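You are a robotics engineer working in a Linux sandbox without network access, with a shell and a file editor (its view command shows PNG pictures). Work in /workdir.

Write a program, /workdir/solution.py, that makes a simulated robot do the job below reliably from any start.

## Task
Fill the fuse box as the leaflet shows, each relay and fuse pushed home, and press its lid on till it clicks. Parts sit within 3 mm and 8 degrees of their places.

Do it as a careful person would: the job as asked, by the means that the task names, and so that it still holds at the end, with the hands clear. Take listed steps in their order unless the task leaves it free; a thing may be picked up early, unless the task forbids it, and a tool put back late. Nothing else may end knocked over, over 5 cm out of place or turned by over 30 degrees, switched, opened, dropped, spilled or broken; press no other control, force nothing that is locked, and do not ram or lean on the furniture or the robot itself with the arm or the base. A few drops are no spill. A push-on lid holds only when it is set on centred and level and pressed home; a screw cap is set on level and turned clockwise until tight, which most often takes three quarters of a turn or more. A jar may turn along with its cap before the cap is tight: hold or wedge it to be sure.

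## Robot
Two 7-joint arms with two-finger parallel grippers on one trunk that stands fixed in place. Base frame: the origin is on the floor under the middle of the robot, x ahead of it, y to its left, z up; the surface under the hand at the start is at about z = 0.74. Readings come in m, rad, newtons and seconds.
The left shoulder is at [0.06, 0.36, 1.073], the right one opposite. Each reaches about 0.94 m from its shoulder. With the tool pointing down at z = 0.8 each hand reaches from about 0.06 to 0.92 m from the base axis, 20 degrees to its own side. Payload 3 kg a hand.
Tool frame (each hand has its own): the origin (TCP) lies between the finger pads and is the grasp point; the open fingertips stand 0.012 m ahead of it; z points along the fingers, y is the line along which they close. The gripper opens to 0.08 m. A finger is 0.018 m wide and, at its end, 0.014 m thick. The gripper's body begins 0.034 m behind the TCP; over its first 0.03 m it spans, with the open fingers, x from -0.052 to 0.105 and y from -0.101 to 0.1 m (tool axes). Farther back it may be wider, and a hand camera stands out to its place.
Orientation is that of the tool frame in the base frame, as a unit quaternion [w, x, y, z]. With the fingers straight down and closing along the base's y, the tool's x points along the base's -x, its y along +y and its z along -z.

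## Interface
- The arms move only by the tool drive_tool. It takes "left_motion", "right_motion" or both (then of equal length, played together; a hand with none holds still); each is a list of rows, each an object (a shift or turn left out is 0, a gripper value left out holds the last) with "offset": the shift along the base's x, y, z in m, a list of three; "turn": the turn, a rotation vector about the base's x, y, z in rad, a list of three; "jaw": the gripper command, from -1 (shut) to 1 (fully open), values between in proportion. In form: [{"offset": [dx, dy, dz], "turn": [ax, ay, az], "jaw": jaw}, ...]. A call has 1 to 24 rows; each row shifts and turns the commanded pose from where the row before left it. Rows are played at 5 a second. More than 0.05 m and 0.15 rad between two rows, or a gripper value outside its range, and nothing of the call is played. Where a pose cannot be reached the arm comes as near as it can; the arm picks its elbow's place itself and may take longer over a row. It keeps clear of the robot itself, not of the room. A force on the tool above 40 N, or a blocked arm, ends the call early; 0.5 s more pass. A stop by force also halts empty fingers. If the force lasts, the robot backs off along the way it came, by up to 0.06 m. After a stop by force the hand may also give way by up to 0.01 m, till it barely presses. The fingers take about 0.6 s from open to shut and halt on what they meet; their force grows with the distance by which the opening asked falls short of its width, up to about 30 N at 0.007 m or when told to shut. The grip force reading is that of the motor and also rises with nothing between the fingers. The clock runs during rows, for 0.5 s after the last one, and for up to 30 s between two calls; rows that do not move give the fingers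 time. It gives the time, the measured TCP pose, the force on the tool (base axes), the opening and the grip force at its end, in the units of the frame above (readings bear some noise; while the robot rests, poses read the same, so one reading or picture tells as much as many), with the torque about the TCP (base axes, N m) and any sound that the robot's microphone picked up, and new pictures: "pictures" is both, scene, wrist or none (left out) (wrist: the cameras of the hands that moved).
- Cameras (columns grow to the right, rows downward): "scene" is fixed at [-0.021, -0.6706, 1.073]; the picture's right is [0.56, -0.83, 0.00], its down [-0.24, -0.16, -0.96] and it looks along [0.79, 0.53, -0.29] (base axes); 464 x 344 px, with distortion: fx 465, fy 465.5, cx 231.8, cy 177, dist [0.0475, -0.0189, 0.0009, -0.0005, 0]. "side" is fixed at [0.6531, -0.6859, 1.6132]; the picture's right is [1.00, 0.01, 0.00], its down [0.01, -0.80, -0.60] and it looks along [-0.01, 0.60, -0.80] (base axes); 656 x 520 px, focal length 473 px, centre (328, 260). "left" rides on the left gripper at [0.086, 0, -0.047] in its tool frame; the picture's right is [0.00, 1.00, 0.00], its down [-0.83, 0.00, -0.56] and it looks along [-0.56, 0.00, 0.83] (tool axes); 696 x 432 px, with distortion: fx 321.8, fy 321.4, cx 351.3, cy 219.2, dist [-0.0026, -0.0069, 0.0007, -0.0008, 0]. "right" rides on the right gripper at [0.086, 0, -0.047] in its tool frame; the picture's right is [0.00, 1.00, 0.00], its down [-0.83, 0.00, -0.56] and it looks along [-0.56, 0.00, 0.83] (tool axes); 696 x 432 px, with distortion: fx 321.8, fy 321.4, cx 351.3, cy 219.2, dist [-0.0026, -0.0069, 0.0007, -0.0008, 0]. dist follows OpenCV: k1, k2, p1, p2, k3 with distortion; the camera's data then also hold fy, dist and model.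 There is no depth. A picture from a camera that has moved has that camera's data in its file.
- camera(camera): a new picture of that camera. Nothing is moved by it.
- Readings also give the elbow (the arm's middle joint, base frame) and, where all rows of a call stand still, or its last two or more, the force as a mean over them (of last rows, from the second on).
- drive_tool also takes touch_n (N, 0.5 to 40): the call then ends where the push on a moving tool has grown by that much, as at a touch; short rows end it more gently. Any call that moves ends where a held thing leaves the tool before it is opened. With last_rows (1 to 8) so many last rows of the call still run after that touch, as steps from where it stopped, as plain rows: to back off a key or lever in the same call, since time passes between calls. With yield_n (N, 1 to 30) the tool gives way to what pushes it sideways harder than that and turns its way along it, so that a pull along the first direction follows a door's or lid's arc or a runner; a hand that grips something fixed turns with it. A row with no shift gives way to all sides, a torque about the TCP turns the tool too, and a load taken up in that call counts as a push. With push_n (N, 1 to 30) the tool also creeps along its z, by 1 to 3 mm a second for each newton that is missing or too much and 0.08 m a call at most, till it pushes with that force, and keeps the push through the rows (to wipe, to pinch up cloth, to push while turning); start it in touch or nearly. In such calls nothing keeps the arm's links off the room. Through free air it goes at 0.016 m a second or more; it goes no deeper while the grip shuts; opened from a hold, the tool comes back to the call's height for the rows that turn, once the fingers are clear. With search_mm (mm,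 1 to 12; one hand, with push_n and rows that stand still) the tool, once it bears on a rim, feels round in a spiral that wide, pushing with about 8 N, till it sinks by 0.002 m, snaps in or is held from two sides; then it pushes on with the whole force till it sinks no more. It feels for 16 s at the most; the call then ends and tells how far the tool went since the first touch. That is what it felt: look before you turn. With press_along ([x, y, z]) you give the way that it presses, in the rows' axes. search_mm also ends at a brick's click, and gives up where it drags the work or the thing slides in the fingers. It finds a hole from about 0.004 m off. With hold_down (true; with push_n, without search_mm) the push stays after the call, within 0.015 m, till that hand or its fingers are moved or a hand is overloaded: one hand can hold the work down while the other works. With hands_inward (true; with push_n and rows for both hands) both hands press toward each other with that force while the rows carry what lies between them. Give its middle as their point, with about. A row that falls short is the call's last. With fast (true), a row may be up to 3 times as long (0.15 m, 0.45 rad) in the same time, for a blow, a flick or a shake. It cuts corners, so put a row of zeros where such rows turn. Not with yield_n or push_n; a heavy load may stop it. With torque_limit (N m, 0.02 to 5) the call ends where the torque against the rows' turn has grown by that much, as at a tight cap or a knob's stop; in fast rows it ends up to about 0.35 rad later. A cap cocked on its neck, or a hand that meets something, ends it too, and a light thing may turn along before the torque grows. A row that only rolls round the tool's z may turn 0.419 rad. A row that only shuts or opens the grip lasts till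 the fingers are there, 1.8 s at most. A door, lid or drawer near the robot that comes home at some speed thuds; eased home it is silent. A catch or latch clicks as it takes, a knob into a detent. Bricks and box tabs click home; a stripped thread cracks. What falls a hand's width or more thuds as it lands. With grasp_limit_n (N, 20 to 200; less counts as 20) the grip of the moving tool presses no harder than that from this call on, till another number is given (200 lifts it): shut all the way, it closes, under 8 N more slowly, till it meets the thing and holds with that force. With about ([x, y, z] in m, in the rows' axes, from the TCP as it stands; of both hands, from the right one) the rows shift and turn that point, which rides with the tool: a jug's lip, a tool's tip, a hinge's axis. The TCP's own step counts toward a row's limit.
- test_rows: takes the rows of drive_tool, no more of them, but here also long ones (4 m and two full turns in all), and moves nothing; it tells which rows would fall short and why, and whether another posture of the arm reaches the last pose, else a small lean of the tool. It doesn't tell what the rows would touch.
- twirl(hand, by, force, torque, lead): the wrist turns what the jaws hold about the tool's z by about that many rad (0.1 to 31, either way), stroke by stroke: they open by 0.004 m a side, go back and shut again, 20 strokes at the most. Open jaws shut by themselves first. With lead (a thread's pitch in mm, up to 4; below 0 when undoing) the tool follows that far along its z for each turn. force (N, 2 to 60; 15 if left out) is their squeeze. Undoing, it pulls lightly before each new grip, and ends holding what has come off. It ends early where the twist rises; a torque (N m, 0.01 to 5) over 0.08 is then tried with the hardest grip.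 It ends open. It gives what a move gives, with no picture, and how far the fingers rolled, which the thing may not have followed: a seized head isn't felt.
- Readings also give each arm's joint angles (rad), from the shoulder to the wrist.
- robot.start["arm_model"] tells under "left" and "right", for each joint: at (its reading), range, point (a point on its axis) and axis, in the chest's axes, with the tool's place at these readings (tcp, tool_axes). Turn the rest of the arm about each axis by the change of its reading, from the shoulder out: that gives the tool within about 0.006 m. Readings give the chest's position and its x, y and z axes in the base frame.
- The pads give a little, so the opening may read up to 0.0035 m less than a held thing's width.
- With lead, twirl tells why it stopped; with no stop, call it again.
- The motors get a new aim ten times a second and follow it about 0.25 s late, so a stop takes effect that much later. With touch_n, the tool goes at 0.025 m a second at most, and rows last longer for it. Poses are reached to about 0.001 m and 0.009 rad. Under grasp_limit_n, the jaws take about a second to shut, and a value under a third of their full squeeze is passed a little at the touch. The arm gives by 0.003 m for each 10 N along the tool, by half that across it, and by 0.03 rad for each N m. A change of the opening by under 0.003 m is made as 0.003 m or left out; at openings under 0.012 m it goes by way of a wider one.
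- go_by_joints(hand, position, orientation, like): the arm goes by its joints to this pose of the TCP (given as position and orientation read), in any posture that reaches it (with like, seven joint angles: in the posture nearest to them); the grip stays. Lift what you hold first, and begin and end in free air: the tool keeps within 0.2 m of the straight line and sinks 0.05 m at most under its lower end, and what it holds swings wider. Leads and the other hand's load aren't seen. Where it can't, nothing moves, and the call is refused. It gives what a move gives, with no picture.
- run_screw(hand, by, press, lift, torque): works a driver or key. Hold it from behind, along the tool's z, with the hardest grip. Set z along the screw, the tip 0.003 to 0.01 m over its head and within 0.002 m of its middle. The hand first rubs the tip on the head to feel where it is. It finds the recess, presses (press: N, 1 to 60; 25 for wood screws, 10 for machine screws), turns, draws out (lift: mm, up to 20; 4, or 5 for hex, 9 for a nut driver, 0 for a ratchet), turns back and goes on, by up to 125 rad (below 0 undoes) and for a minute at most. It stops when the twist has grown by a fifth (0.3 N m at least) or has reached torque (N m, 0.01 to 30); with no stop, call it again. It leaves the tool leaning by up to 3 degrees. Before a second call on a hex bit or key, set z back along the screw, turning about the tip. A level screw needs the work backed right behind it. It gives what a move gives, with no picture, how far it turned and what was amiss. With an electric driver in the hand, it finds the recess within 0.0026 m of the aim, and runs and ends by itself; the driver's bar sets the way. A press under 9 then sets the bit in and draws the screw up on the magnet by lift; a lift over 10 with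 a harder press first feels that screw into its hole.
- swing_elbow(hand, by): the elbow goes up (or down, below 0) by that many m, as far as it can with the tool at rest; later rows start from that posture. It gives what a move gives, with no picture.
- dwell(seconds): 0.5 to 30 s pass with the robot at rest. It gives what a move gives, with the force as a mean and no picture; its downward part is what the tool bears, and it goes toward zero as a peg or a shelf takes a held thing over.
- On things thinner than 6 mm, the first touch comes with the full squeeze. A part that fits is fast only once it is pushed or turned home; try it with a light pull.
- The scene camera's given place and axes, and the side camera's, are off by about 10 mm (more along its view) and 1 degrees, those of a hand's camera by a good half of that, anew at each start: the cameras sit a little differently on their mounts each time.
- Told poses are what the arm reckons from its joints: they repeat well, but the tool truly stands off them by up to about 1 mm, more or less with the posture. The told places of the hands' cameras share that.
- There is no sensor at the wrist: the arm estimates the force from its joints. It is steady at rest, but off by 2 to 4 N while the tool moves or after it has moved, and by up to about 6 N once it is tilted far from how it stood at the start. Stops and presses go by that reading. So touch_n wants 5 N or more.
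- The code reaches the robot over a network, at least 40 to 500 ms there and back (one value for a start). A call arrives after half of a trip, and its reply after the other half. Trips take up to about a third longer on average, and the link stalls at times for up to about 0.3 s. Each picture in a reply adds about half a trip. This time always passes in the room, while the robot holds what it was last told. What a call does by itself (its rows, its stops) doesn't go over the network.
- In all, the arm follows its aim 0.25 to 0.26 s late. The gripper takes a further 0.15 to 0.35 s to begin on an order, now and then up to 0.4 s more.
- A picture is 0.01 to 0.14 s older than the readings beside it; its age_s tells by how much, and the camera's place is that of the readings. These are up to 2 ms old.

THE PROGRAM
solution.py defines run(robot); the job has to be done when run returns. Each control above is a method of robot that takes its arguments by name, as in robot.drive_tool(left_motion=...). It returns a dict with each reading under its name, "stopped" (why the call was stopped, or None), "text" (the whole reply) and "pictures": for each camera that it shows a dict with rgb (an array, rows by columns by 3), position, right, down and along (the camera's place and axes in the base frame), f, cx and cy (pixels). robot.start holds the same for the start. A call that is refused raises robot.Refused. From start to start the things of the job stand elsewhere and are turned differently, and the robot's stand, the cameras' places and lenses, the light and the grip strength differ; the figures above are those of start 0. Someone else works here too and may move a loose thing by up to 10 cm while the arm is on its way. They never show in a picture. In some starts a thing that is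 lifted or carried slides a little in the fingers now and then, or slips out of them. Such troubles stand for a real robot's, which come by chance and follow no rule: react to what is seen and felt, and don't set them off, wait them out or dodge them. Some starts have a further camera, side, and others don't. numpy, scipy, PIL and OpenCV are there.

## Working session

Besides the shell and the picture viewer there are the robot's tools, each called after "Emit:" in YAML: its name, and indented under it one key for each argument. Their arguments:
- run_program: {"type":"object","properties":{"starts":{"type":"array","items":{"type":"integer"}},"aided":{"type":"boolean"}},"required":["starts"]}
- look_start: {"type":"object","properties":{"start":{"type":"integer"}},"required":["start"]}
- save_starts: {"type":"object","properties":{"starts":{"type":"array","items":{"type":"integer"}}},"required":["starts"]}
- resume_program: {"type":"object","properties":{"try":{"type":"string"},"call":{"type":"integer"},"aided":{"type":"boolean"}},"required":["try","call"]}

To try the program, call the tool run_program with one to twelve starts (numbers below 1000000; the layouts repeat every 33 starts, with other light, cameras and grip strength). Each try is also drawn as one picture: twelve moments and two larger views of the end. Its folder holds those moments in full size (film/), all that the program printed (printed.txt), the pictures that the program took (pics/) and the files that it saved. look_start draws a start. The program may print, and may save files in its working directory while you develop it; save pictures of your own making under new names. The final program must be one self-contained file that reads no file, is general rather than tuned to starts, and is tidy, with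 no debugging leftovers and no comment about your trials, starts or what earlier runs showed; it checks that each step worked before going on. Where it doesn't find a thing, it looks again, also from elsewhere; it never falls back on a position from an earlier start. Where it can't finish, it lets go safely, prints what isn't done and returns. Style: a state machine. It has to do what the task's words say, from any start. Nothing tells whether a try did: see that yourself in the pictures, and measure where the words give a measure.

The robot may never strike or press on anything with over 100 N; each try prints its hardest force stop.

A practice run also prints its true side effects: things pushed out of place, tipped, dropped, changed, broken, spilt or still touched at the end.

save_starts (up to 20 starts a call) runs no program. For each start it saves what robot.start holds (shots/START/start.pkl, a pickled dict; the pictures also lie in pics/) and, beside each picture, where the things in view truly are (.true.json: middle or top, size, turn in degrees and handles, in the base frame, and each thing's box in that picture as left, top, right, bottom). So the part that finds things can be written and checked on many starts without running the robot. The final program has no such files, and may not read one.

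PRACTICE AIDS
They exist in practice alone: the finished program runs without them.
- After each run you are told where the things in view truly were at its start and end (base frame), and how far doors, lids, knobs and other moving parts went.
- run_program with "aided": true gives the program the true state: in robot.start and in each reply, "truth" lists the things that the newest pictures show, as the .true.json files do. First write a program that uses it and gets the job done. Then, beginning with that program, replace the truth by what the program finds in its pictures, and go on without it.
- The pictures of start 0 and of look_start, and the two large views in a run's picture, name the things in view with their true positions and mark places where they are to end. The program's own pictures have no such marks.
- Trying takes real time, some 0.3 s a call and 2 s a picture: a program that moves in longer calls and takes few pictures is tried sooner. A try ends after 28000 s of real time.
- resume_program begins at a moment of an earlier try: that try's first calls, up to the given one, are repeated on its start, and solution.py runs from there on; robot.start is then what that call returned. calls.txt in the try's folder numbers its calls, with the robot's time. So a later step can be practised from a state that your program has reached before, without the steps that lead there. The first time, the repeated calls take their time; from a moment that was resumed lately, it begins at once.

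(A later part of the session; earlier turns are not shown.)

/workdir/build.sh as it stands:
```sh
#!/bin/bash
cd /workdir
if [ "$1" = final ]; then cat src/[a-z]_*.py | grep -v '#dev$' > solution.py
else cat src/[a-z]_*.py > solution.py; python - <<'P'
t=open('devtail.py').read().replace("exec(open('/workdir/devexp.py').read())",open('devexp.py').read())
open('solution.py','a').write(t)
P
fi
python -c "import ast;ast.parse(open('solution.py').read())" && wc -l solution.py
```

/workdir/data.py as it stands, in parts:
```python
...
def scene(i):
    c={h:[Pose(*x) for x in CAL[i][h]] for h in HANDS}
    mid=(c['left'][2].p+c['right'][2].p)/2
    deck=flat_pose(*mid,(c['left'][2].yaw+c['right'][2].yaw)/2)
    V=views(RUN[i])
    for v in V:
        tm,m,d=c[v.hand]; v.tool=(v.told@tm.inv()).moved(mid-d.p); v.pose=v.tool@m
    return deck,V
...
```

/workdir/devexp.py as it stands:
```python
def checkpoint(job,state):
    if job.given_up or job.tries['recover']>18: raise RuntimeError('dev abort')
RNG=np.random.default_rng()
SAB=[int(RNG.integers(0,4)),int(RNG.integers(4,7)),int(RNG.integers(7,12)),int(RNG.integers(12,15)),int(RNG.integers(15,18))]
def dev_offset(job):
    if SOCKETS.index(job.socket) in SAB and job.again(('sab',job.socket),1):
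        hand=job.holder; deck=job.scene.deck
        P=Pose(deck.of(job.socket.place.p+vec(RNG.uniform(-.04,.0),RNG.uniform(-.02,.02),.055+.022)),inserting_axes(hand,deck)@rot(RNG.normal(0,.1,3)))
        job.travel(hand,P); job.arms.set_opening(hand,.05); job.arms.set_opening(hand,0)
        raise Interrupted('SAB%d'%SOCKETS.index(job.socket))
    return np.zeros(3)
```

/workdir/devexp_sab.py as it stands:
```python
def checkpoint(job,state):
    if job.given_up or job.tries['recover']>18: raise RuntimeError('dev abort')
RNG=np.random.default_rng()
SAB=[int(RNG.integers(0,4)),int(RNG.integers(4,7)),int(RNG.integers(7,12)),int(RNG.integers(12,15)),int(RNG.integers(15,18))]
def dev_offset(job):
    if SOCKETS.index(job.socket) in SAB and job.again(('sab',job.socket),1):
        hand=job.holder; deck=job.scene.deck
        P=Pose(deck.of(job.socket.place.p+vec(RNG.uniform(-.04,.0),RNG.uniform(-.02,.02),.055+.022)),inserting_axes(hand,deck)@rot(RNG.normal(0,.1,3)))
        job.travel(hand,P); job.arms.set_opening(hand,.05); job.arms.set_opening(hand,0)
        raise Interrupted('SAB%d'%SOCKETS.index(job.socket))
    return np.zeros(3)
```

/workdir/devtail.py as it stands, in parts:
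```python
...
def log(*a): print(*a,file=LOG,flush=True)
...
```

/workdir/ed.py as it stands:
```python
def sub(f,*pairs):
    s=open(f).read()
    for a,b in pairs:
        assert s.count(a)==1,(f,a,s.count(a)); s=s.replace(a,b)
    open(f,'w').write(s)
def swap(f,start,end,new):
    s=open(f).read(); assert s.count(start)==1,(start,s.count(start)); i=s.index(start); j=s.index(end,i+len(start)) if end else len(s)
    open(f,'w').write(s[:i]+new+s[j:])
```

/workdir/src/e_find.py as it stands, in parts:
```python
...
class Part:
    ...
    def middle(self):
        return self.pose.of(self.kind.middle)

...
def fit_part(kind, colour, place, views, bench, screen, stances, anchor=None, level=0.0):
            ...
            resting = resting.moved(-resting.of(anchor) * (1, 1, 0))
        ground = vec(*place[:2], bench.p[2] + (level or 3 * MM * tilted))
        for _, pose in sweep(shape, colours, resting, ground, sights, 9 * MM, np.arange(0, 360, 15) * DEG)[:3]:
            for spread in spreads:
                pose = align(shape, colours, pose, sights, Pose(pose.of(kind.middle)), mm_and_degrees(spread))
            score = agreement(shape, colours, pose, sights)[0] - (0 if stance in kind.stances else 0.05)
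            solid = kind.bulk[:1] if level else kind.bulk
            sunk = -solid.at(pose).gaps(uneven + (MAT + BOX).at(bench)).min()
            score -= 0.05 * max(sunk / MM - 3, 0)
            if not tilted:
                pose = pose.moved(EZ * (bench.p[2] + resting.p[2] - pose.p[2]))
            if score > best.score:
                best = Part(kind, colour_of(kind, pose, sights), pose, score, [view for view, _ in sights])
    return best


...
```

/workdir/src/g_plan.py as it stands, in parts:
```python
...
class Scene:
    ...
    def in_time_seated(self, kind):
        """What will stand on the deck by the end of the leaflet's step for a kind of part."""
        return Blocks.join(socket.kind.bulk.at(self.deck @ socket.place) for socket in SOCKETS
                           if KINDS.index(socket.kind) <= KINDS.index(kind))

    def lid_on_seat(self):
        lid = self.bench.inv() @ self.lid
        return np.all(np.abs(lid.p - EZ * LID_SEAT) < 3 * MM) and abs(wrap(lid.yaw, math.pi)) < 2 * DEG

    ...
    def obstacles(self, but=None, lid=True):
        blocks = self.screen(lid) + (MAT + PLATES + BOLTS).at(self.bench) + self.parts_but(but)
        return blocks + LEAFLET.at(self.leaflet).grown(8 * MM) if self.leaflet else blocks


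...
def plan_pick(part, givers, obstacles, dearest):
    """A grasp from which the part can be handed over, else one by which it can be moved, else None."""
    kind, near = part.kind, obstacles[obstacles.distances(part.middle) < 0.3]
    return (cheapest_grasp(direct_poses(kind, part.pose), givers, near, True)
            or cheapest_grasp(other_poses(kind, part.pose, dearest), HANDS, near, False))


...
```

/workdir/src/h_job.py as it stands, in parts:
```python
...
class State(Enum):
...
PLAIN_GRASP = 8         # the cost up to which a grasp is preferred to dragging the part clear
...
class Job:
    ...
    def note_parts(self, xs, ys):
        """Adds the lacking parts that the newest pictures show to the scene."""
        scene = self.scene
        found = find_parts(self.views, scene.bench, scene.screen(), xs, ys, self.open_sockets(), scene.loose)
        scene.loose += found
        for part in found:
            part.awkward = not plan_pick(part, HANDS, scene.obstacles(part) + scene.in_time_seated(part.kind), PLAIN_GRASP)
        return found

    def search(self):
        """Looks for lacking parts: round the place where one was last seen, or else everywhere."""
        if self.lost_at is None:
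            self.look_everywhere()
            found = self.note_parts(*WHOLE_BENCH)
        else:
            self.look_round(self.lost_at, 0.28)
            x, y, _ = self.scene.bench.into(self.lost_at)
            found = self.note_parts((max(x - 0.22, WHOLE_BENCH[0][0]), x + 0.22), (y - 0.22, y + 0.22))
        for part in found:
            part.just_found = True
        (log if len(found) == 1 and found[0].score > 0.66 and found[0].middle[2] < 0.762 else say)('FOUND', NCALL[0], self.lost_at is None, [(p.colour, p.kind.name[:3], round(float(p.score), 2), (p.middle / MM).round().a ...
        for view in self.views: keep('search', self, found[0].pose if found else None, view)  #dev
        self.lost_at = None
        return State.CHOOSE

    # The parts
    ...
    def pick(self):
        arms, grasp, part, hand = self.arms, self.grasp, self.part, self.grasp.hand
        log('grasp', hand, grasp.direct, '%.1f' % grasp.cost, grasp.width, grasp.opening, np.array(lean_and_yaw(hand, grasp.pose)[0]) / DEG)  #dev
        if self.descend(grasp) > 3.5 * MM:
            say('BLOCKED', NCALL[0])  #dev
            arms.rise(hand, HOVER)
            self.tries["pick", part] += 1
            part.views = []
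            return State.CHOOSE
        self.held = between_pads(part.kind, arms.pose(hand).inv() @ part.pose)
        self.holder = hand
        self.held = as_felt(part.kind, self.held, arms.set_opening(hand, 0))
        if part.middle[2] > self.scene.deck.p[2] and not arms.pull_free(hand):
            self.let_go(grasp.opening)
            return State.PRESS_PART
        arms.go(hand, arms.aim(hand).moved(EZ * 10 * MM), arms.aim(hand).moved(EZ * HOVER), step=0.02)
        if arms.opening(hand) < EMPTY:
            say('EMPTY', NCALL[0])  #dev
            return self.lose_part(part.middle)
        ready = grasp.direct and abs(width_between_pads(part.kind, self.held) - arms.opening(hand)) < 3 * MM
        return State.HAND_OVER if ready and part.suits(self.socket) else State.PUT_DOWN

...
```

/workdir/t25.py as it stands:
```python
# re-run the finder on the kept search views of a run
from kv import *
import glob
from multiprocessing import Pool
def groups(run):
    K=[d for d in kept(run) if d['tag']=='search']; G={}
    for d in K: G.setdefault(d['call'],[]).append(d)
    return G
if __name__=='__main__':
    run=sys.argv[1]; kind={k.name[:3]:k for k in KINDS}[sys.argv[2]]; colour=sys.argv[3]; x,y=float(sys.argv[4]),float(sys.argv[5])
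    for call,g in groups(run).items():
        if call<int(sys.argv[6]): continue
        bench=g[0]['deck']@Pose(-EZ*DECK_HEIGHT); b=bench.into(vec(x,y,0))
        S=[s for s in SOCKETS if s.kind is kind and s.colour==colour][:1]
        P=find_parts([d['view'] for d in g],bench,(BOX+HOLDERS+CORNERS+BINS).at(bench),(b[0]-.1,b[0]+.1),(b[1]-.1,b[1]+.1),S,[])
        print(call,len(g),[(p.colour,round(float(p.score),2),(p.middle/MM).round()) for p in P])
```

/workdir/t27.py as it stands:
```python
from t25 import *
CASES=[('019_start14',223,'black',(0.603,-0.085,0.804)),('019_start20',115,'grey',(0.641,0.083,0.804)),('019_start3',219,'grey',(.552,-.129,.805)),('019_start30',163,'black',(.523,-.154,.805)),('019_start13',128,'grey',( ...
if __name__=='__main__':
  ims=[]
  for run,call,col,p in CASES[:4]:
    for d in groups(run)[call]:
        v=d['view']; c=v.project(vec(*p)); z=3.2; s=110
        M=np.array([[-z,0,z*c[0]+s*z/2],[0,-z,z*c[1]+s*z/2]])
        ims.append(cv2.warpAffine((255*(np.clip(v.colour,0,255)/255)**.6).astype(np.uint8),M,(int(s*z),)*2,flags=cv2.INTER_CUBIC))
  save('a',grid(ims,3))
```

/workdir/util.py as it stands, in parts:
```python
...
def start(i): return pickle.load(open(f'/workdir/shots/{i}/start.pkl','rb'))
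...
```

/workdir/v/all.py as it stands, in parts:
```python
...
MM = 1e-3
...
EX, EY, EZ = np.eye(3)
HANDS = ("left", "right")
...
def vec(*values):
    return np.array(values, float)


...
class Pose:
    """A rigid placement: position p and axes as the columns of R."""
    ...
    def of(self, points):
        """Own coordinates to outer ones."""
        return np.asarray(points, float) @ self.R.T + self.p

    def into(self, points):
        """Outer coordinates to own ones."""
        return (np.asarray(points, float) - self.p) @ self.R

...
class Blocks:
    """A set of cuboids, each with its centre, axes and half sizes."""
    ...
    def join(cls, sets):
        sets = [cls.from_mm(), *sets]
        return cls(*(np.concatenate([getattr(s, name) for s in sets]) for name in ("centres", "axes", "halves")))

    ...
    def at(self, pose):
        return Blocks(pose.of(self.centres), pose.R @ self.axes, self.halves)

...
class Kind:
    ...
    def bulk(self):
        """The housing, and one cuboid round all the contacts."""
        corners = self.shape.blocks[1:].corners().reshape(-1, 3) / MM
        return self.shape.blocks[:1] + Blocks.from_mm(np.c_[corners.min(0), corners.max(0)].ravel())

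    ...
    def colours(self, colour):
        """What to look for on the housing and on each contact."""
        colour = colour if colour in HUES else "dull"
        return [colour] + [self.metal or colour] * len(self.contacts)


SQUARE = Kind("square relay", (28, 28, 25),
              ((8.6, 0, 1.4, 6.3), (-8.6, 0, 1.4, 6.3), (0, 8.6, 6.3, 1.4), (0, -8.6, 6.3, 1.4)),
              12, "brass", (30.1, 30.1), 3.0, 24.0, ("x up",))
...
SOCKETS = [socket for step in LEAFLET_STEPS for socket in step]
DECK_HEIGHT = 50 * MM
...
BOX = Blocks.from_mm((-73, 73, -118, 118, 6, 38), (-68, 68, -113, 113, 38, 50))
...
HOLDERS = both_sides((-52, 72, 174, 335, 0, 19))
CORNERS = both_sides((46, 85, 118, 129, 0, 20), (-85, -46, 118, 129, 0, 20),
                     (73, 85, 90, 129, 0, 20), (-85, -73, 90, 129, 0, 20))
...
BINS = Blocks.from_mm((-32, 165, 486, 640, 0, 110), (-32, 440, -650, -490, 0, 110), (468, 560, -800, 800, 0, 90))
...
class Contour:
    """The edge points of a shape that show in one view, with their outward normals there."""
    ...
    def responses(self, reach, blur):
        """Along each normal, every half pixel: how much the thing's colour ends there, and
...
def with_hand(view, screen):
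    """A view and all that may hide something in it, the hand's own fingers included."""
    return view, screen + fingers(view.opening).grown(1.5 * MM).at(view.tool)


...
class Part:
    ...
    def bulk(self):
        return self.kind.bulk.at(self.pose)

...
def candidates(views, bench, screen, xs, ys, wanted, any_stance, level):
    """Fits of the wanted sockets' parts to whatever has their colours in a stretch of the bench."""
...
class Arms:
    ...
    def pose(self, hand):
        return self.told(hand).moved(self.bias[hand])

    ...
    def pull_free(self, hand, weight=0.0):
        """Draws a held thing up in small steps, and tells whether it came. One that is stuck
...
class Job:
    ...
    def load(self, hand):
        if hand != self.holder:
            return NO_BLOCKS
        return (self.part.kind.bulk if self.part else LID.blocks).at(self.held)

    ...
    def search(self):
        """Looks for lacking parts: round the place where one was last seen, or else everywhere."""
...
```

View /workdir/v/a.png

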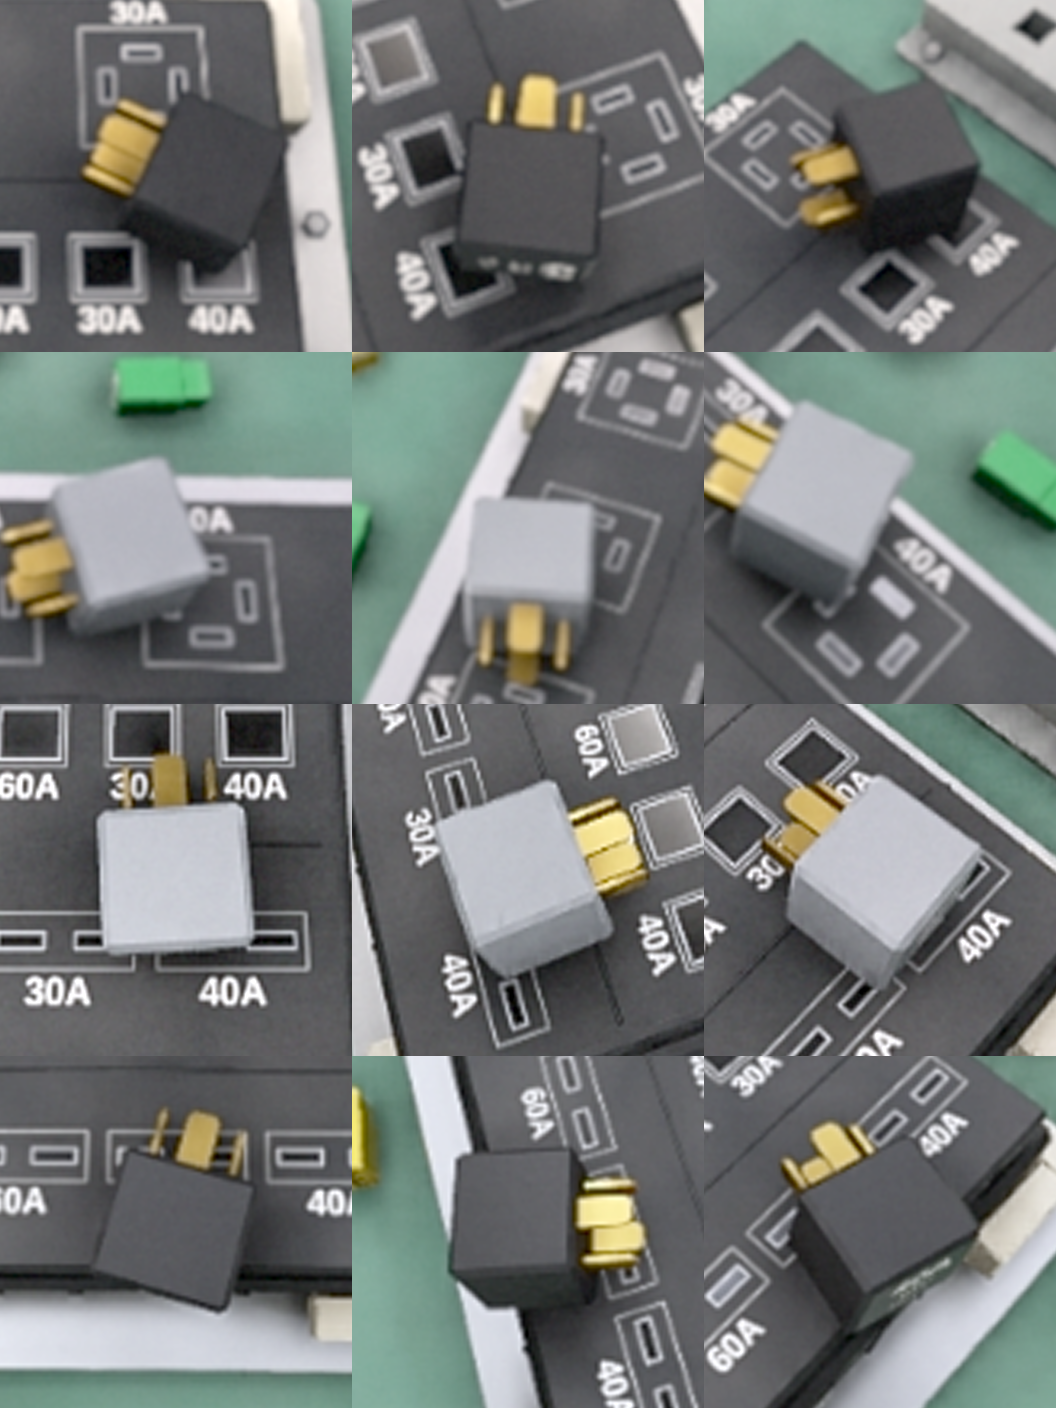

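```bash
cd /workdir && export OMP_NUM_THREADS=1 && cat > t28.py <<'E'
from t27 import *
def parts_score(part,screen):
    k=part.kind; sights=[with_hand(v,screen) for v in part.views]; out=[]
    for main in (True,False):
        total=weight=0
        for s in sights:
            c=Contour(k.shape,k.colours(part.colour),part.pose,*s)
            if len(c.points)>3:
                ending,change=(v[:,8:13].max(1) for v in c.responses(5,1.1)); m=c.main==main
                total+=(np.where(c.rim,.7*ending+.5*change,.5*change)*c.weights)[m].sum(); weight+=(np.where(c.rim,1,.35)*c.weights)[m].sum()
        out+=[total/max(weight,1e-6),weight]
    return np.round(out,2)
def one(case):
    run,call,col,p=case; g=groups(run)[call]; V=[d['view'] for d in g]
    bench=g[0]['deck']@Pose(-EZ*DECK_HEIGHT); b=bench.into(vec(*p)); deck=g[0]['deck']
    screen=(BOX+HOLDERS+CORNERS+BINS).at(bench)+Blocks.join(s.kind.bulk.at(deck@s.place) for s in SOCKETS[:g[0]['socket']])
    S=[s for s in SOCKETS if s.kind is SQUARE and s.colour==col][:1]; out=[]
    for level in (19,35,50,62,74):
        for P in candidates(V,bench,screen,(b[0]-.2,b[0]+.2),(b[1]-.2,b[1]+.2),S,True,level*MM):
            if P.score>0: out.append((round(float(P.score),2),level,P.colour,int(np.linalg.norm(P.middle-p)/MM),P.pose.R[2].round(1),parts_score(P,screen)))
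    return '\n'.join([run]+['   '+' '.join(map(str,o)) for o in sorted(out,key=lambda o:-o[0])[:7]])
if __name__=='__main__': print('\n'.join(Pool(2).map(one,CASES,1)))
E
time python t28.py
```

```text
019_start14
   0.53 50 black 5 [ 1. -0. -0.] [ 0.45 56.09  0.67 29.35]
   0.36 19 grey 51 [ 1.  -0.1  0.1] [ 0.38 30.03  0.35  0.71]
   0.31 19 black 75 [ 1.  -0.1  0.1] [ 0.34 41.16  0.37  0.73]
   0.31 50 grey 72 [-0.1 -0.   1. ] [ 0.36 65.46  0.12  0.96]
   0.29 50 black 16 [ 0.8 -0.6 -0.2] [ 0.32 63.06  0.21 32.99]
   0.27 35 grey 41 [ 0.9  0.  -0.4] [ 0.32 54.25  0.2  34.16]
   0.27 50 black 89 [ 1.   0.  -0.2] [ 0.28 64.74  0.24 35.4 ]
019_start20
   0.78 19 black 123 [ 1.   0.3 -0. ] [ 0.77 50.26  0.82 18.55]
   0.64 19 grey 179 [ 1.  -0.  -0.1] [ 0.62 48.75  0.71 15.23]
   0.55 35 grey 12 [1.  0.  0.1] [ 0.52 57.39  0.59 31.62]
   0.55 50 grey 12 [1.  0.  0.1] [ 0.52 57.53  0.6  32.07]
   0.55 50 grey 12 [1.  0.  0.1] [ 0.52 57.6   0.61 32.09]
   0.38 19 black 109 [1.  0.  0.1] [ 0.38 31.7   0.    0.  ]
   0.35 62 black 123 [0. 0. 1.] [ 0.4  53.84  0.    0.  ]
019_start3
   0.57 35 grey 0 [ 1. -0.  0.] [ 0.5  59.48  0.68 31.88]
   0.57 50 grey 0 [ 1. -0.  0.] [ 0.5  59.49  0.68 31.88]
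   0.41 50 grey 203 [-0.  -0.1  1. ] [ 0.48 23.45  0.18  2.51]
   0.32 19 grey 63 [ 1. -0. -0.] [ 0.32 43.82  0.22  3.78]
   0.3 19 grey 131 [ 1.  -0.1  0. ] [ 0.29 55.31  0.33 13.76]
   0.3 50 grey 217 [ 1.  -0.2  0. ] [ 0.27 38.36  0.33 31.15]
   0.2 35 black 40 [-0.  -0.3  0.9] [ 0.25 67.74  0.19  0.81]
019_start30
   0.58 35 black 0 [ 1.  -0.  -0.1] [ 0.48 54.48  0.73 32.78]
   0.58 35 black 0 [ 1.  -0.1 -0.1] [ 0.48 54.98  0.74 32.05]
   0.58 50 black 0 [ 1.  -0.1 -0.1] [ 0.48 54.98  0.74 32.12]
   0.58 50 black 0 [ 1.  -0.1 -0.1] [ 0.48 54.95  0.75 31.44]
   0.35 50 black 23 [ 1.   0.2 -0. ] [ 0.39 59.22  0.27 30.88]
   0.34 19 grey 220 [ 0.9 -0.1  0.5] [ 0.42 46.6   0.17 22.82]
   0.33 19 black 83 [ 1. -0. -0.] [ 0.33 40.6   0.22  2.84]
019_start13
   0.81 19 grey 216 [ 1. -0. -0.] [ 0.8  46.18  0.83 26.74]
   0.58 35 grey 1 [ 1.  -0.  -0.1] [ 0.49 55.14  0.73 34.69]
   0.57 50 grey 0 [ 1. -0.  0.] [ 0.52 59.56  0.67 30.48]
   0.29 50 black 58 [ 1.  -0.   0.1] [ 0.34 58.98  0.2  32.4 ]
   0.25 50 black 69 [ 1.   0.1 -0.1] [ 0.26 59.32  0.23 30.  ]
   0.22 19 grey 161 [0.  0.1 1. ] [ 0.27 50.77  0.39  1.41]
   0.22 50 black 111 [1.  0.1 0.2] [ 0.18 46.09  0.29 26.24]
019_start19
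   0.71 35 grey 0 [ 1. -0.  0.] [ 0.69 59.54  0.75 31.43]
   0.71 50 grey 0 [ 1. -0.  0.] [ 0.69 59.59  0.75 31.24]
   0.71 50 grey 0 [ 1. -0.  0.] [ 0.69 59.56  0.75 31.44]
   0.37 19 grey 37 [ 1.  -0.2  0. ] [ 0.41 45.04  0.11  7.92]
   0.32 19 black 117 [1.  0.2 0. ] [ 0.33 44.13  0.26  1.79]
   0.28 50 black 130 [ 1.   0.2 -0.1] [ 0.3  70.59  0.24 36.34]
   0.25 50 black 81 [ 1.  -0.1 -0.1] [ 0.24 63.99  0.28 37.09]
real	1m6.535s
user	2m6.277s
sys	0m0.504s
```

```bash
cd /workdir && export OMP_NUM_THREADS=1 && python - <<'E'
from ed import *
sub('src/e_find.py',
('''            score -= 0.05 * max(sunk / MM - 3, 0)
''','''            score -= 0.05 * max(sunk / MM - 3, 0)
            if kind is SQUARE and pose.of(kind.middle)[2] > bench.p[2] + DECK_HEIGHT:
                score += 0.1    # its housing hardly stands out from the deck
'''))
sub('src/h_job.py',
('''            part.awkward = not plan_pick(part, HANDS, scene.obstacles(part) + scene.in_time_seated(part.kind), PLAIN_GRASP)
''','''            in_time = scene.obstacles(part) + scene.in_time_seated(part.kind)
            part.awkward = scene.on_deck(part) or not plan_pick(part, HANDS, in_time, PLAIN_GRASP)
'''),
('''        self.lost_at = None
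        return State.CHOOSE
''','''        look_further, self.lost_at = not found and self.lost_at is not None, None
        return State.SEARCH if look_further else State.CHOOSE
'''),
('''"""Looks for lacking parts: round the place where one was last seen, or else everywhere."""''','''"""Looks for lacking parts: round the place where one was last seen, and failing that everywhere."""'''),
('if part.middle[2] > self.scene.deck.p[2] and not arms.pull_free(hand):','if self.scene.on_deck(part) and not arms.pull_free(hand):'))
sub('src/g_plan.py',
('''    def lid_on_seat(self):''','''    def on_deck(self, part):
        return part.middle[2] > self.deck.p[2]

    def lid_on_seat(self):'''))
E
grep -n "SAB8" -A75 runs/019_start13/log.txt | cut -c1-210 | sed -n 14,76p
```

```text
697-seen 0.79 [-0.009 -0.237 0.0] [0.0 0.0 1.5] [0.473 -0.452 0.746]
698-== PICK 1020.6 green cartridge fuse (socket at 0, -21 mm)
699-grasp right False 0.0 0.014 0.026000000000000002 [0.0 -0.0 0.0]
700-      #549 r 1 t1022 [473.5 -452.4 799.8] F [1.6 0.700 0.800] w25.8 q [-0.7, 0.3, 0.4, 2.6, -0.4, 0.3, -0.5]  
701-      #550 r 1 t1023 [473.2 -452.3 782.0] F [2.2 1.300 1.400] w25.8 q [-0.7, 0.3, 0.3, 2.6, -0.5, 0.2, -0.5]  
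702-      #551 r 10 t1026 [473.4 -452.6 753.6] F [0.300 0.100 1.8] w25.8 q [-0.6, 0.4, 0.2, 2.6, -0.6, 0.2, -0.4]  
703-descend [0.491 -0.433 -0.713] None
704-      #552 r 1 t1027 [473.5 -452.6 753.6] F [0.400 0.100 1.7] w13.1 q [-0.6, 0.4, 0.2, 2.6, -0.6, 0.2, -0.4]  
705-      #553 r 4 t1028 [473.1 -452.5 813.6] F [2.5 -0.600 -0.600] w13.1 q [-0.8, 0.2, 0.5, 2.6, -0.3, 0.3, -0.6]  
706-== PUT_DOWN 1028.1 green cartridge fuse (socket at 0, -21 mm)
707-      #554 r 7 t1030 [391.0 -180.4 814.1] F [1.200 -0.200 0.0] w13.1 q [-0.2, 0.2, 0.6, 2.8, -0.4, 0.2, 0.2]  
708-      #555 r 2 t1031 [391.1 -180.3 768.4] F [0.600 -0.200 1.300] w13.1 q [-0.0, 0.3, 0.3, 2.7, -0.8, 0.2, 0.4]  
709-      #556 r 5 t1033 [391.4 -180.6 753.8] F [1.100 0.900 1.100] w13.1 q [0.1, 0.4, 0.2, 2.7, -0.8, 0.1, 0.5]  
710-put [0.390 -0.180 0.754] [1.379 -0.575 0.200] None
711-      #557 r 1 t1034 [391.4 -180.7 753.8] F [1.200 0.800 1.100] w23.1 q [0.1, 0.4, 0.2, 2.7, -0.8, 0.1, 0.5]  
712-      #558 r 2 t1035 [391.1 -180.6 814.1] F [1.200 0.400 0.0] w23.1 q [-0.2, 0.2, 0.6, 2.8, -0.4, 0.2, 0.2]  
713-== SEARCH 1035.3 green cartridge fuse (socket at 0, -21 mm)
714-      #559 r 6 t1037 [393.5 -180.8 955.5] F [0.900 2.1 0.0] w80.0 q [-0.3, -0.3, 0.8, 2.6, 0.4, 1.0, 0.2]  
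715-      #561 r 10 t1040 [387.0 -195.3 954.2] F [1.400 1.5 -0.800] w80.0 q [-0.1, -0.4, 0.7, 2.7, 0.2, 0.9, -0.8]  
716-      #563 r 16 t1044 [368.6 -157.1 951.6] F [2.2 0.900 0.700] w80.0 q [-0.3, -0.5, 0.9, 2.7, 0.7, 0.9, 0.9]  
717-FOUND 564 False [('green', 'car', 0.85, [392, -180, 746], [1.0, 0.0, 0.0])]
718-== CHOOSE 1044.0 green cartridge fuse (socket at 0, -21 mm)
719-== APPROACH 1044.0 green cartridge fuse (socket at 0, -21 mm)
720-      #565 r 24 t1051 [392.3 -168.8 860.6] F [0.900 -0.400 0.200] w25.6 q [-0.1, -0.0, 0.6, 2.8, -0.0, 0.4, -1.7]  
721-      #566 r 12 t1054 [404.4 -175.0 814.8] F [0.500 0.700 0.600] w25.6 q [-0.3, 0.2, 0.7, 2.7, -0.5, 0.3, -2.9]  
722-seen 0.82 [-0.057 0.144 0.0] [0.0 0.0 3.2] [0.392 -0.180 0.746]
723-== PICK 1053.9 green cartridge fuse (socket at 0, -21 mm)
724-grasp right True 0.0 0.014 0.026000000000000002 [0.0 0.0 -0.0]
725-      #568 r 1 t1055 [403.3 -174.0 799.8] F [2.5 1.5 1.8] w25.6 q [-0.2, 0.3, 0.6, 2.7, -0.6, 0.3, -2.9]  
726-      #569 r 1 t1056 [404.2 -173.4 782.3] F [1.200 0.100 0.900] w25.6 q [-0.2, 0.3, 0.5, 2.7, -0.7, 0.2, -2.8]  
727-      #570 r 1 t1057 [401.4 -173.1 781.2] F [1.200 0.800 0.800] w25.6 q [-0.1, 0.3, 0.5, 2.7, -0.7, 0.2, -2.8]  
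728-      #571 r 9 t1059 [400.9 -172.9 754.3] F [1.9 1.000 -0.400] w25.6 q [-0.0, 0.4, 0.3, 2.6, -0.9, 0.2, -2.6]  
729-descend [-0.570 -0.281 -0.027] None
730-      #572 r 1 t1061 [401.0 -172.9 754.3] F [2.0 1.100 -0.300] w13.1 q [-0.0, 0.4, 0.3, 2.6, -0.9, 0.2, -2.6]  
731-      #573 r 4 t1062 [401.9 -173.2 814.8] F [-0.700 1.000 0.800] w13.1 q [-0.3, 0.2, 0.7, 2.7, -0.5, 0.3, -2.9]  
732-== HAND_OVER 1062.0 green cartridge fuse (socket at 0, -21 mm)
733-      #574 r 18 t1066 [403.4 -1.9 821.2] F [1.5 0.700 0.500] w13.1 q [0.4, 0.3, 0.3, 2.4, -0.2, 0.4, -0.6]  
734-held 0.73 [-1.022 -0.019 -0.360] [-0.000 0.816 0.000] 0.0131
735-      #576 r 7 t1068 [463.4 -52.1 852.7] F [-0.600 0.300 0.0] w13.1 q [-0.8, 0.9, 1.2, 2.6, 0.1, -0.0, -1.5]  
736-      #577 l 14 t1072 [510.0 17.0 903.2] F [-0.300 -0.600 -0.200] w20.0 q [0.8, 0.3, -0.3, 2.3, 1.5, 0.7, -0.7]  
737-offer score 0.91
738-offered [0.091 -0.593 0.464] [0.152 -0.154 -0.056]
739-      #579 l 2 t1073 [462.7 -15.8 876.7] F [1.000 -2.1 -0.600] w20.0 q [0.8, 0.3, -0.2, 2.3, 1.6, 0.6, -0.8]  
740-      #580 l 1 t1074 [464.9 -16.7 876.9] F [1.8 -2.5 -1.200] w20.0 q [0.8, 0.3, -0.2, 2.3, 1.6, 0.7, -0.8]  
741-      #581 l 1 t1075 [463.8 -16.2 875.9] F [1.7 -2.6 -0.400] w20.0 q [0.8, 0.3, -0.2, 2.3, 1.6, 0.7, -0.8]  
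742-      #582 l 6 t1077 [463.9 -28.6 864.1] F [-0.200 -2.9 0.200] w20.0 q [0.9, 0.3, -0.2, 2.3, 1.7, 0.6, -0.8]  
743-take [-0.150 0.038 -0.511] False
744-      #583 l 1 t1078 [463.9 -28.7 864.5] F [-0.100 -4.2 1.9] w11.1 q [0.9, 0.3, -0.2, 2.3, 1.7, 0.6, -0.8]  
745-      #584 r 1 t1079 [463.2 -52.2 851.7] F [-0.500 1.5 0.800] w25.1 q [-0.8, 0.9, 1.2, 2.6, 0.1, -0.0, -1.5]  
746-      #585 l 2 t1080 [463.2 3.1 895.6] F [-1.100 -0.900 0.700] w11.1 q [0.8, 0.2, -0.2, 2.4, 1.6, 0.7, -0.7]  
747-      #586 r 3 t1082 [462.9 -172.0 901.8] F [1.7 0.200 0.600] w25.1 q [-1.4, 0.8, 1.5, 2.7, 0.1, 0.3, -1.6]  
748-== INSERT 1081.5 green cartridge fuse (socket at 0, -21 mm)
749-      #587 r 12 t1085 [372.7 -602.1 982.8] F [0.900 1.300 -0.600] w25.1 q [-2.7, 0.7, 2.0, 2.6, -0.8, 1.0, -0.4]  
750-unwind right [-0.44, -0.344, -0.229, 2.688, -0.108, 0.792, -0.929] [0.252 -0.081 -0.514] None
751-      #588 l 14 t1094 [414.8 30.0 851.9] F [1.7 -1.100 0.600] w11.1 q [1.1, 0.2, -0.3, 2.5, 0.2, 0.5, -0.9]  
752-held 0.66 [-0.010 -0.131 2.5] [-0.000 -0.294 -0.000] 0.0111
753-      #590 l 6 t1096 [584.4 -71.4 870.5] F [1.200 -0.700 0.0] w11.1 q [0.9, 0.7, -0.3, 1.7, 0.2, 0.8, -1.0]  
754-      #591 l 1 t1097 [585.4 -70.8 829.1] F [0.400 -0.400 2.1] w11.1 q [0.9, 0.7, -0.3, 1.7, 0.3, 0.8, -1.0]  
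755-      #592 l 1 t1098 [585.0 -71.5 828.9] F [1.400 1.200 7.3] w11.1 q [0.9, 0.7, -0.3, 1.7, 0.3, 0.8, -1.0]  
756-      #593 l 1 t1098 [585.5 -71.5 828.8] F [1.7 0.600 10.2] w11.1 q [0.9, 0.7, -0.3, 1.7, 0.3, 0.8, -1.0]  
757-      #594 l 1 t1099 [585.7 -71.6 828.7] F [1.9 0.300 13.2] w11.1 q [0.9, 0.7, -0.3, 1.7, 0.3, 0.8, -1.0]  
758-      #595 l 5 t1116 [585.4 -66.4 828.6] F [2.5 -1.200 7.9] w11.1 q [0.9, 0.7, -0.3, 1.7, 0.2, 0.8, -1.0]  
759-      #596 l 2 t1117 [586.5 -66.0 828.1] F [3.3 -0.200 11.8] w11.0 q [0.9, 0.7, -0.3, 1.7, 0.2, 0.8, -1.0]  
```

```bash
cd /workdir && cat > lg4.py <<'E'
import glob,re,sys,numpy as np
for b in sys.argv[1:]:
    Q=[];un=0;n=0;q0=[];off=[];tk=[]
    for f in sorted(glob.glob('runs/%s_start*/log.txt'%b)):
        L=open(f).read().split('\n'); st=None
        for i,l in enumerate(L):
            if l.startswith('=='): st=l.split()[1]
            if l.startswith('unwind'): un+=1
            m=re.search(r'q \[(.*?)\]',l)
            if m: q0.append(np.array(m.group(1).split(','),float))
            if st=='HAND_OVER' and l.startswith('held') and ' q [' in L[i+1]:
                Q.append(np.array(re.search(r'q \[(.*?)\]',L[i+1]).group(1).split(','),float)); n+=1
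            if l.startswith('offered'): off.append(np.array(re.findall(r'\[(.*?)\]',l)[0].split(),float))
            if l.startswith('take '): tk.append(np.array(re.findall(r'\[(.*?)\]',l)[0].split(),float))
    Q=np.array(Q);q0=np.array(q0)
    print(b,'handovers',n,'unwinds',un,'offer q6 pct',np.percentile(Q[:,5],(0,5,50,95)),'q3',np.percentile(Q[:,2],(5,50,95)),'q1<-2.6',(q0[:,0]<-2.6).sum(),'q1>2.6',(q0[:,0]>2.6).sum(),'q1 min',q0[:,0].min(),'take sd',np.std(tk,0).round(2),np.abs(tk).max(0).round(1))
E
python lg4.py 016 017 018 019; python - <<'E'
import pickle
s=pickle.load(open('/workdir/shots/0/start.pkl','rb'))
print([j['range'] for j in s['arm_model']['right']['joints']] if 'joints' in s['arm_model']['right'] else s['arm_model']['right'])
E
```

```text
016 handovers 224 unwinds 231 offer q6 pct [0.  0.  0.2 0.7] q3 [0.  1.2 1.3] q1<-2.6 130 q1>2.6 40 q1 min -2.8 take sd [0.46 0.49 0.45] [1.9 1.4 1.4]
017 handovers 224 unwinds 202 offer q6 pct [0.  0.  0.2 0.7] q3 [0.015 1.2   1.3  ] q1<-2.6 130 q1>2.6 6 q1 min -2.8 take sd [0.42 0.5  0.44] [1.2 1.4 1.5]
018 handovers 110 unwinds 123 offer q6 pct [0.  0.  0.  0.6] q3 [0.1 1.1 1.2] q1<-2.6 89 q1>2.6 0 q1 min -2.8 take sd [0.46 0.46 0.45] [1.3 1.2 1.1]
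019 handovers 105 unwinds 124 offer q6 pct [0.   0.   0.   0.58] q3 [0.32 1.1  1.2 ] q1<-2.6 81 q1>2.6 2 q1 min -2.8 take sd [0.51 0.47 0.49] [1.4 1.2 1.4]
{'at': [0.20403, -0.21782, 0.12305, 2.36265, 0.03194, 0.99484, 0.30892], 'range': [[-2.86234, 2.86234], [-1.72788, 1.72788], [-2.86234, 2.86234], [0.10472, 3.03687], [-2.86234, 2.86234], [-0.57596, 3.12414], [-3.64774, 2.07694]], 'point': [[0.06, -0.36, 0.0], [0.06, -0.36, 0.0], [-0.0069, -0.3738, 0.3085], [0.0694, -0.3477, 0.3262], [0.4185, -0.2343, 0.1864], [0.4185, -0.2343, 0.1864], [0.5024, -0.2077, 0.0795]], 'axis': [[0.0, 0.0, 1.0], [-0.2027, 0.9792, 0.0], [-0.2116, -0.0438, 0.9764], [-0.3184, 0.9476, -0.0265], [0.7997, 0.2535, -0.5442], [-0.302, 0.9533, 0.0003], [0.0004, 0.0004, -1.0]], 'slides': [False, False, False, False, False, False, False], 'tcp': [0.5024, -0.2077, -0.0205], 'tool_axes': [[-1.0, 0.0022, -0.0004], [0.0022, 1.0, 0.0004], [0.0004, 0.0004, -1.0]]}
```

```bash
cd /workdir && sed -i 's/^SAB=.*/SAB=[int(RNG.integers(0,2)),int(RNG.integers(2,4)),int(RNG.integers(4,7)),int(RNG.integers(7,12)),int(RNG.integers(12,18))]/; s/RNG.uniform(-.04,.0)/RNG.uniform(-.03,.0) if job.socket.x_mm>20 else RNG.uniform(-.015,.015) if job.socket.x_mm>-20 else RNG.uniform(0,.04)/' devexp.py && cp devexp.py devexp_sab.py && ./build.sh
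```

```text
2192 solution.py
```

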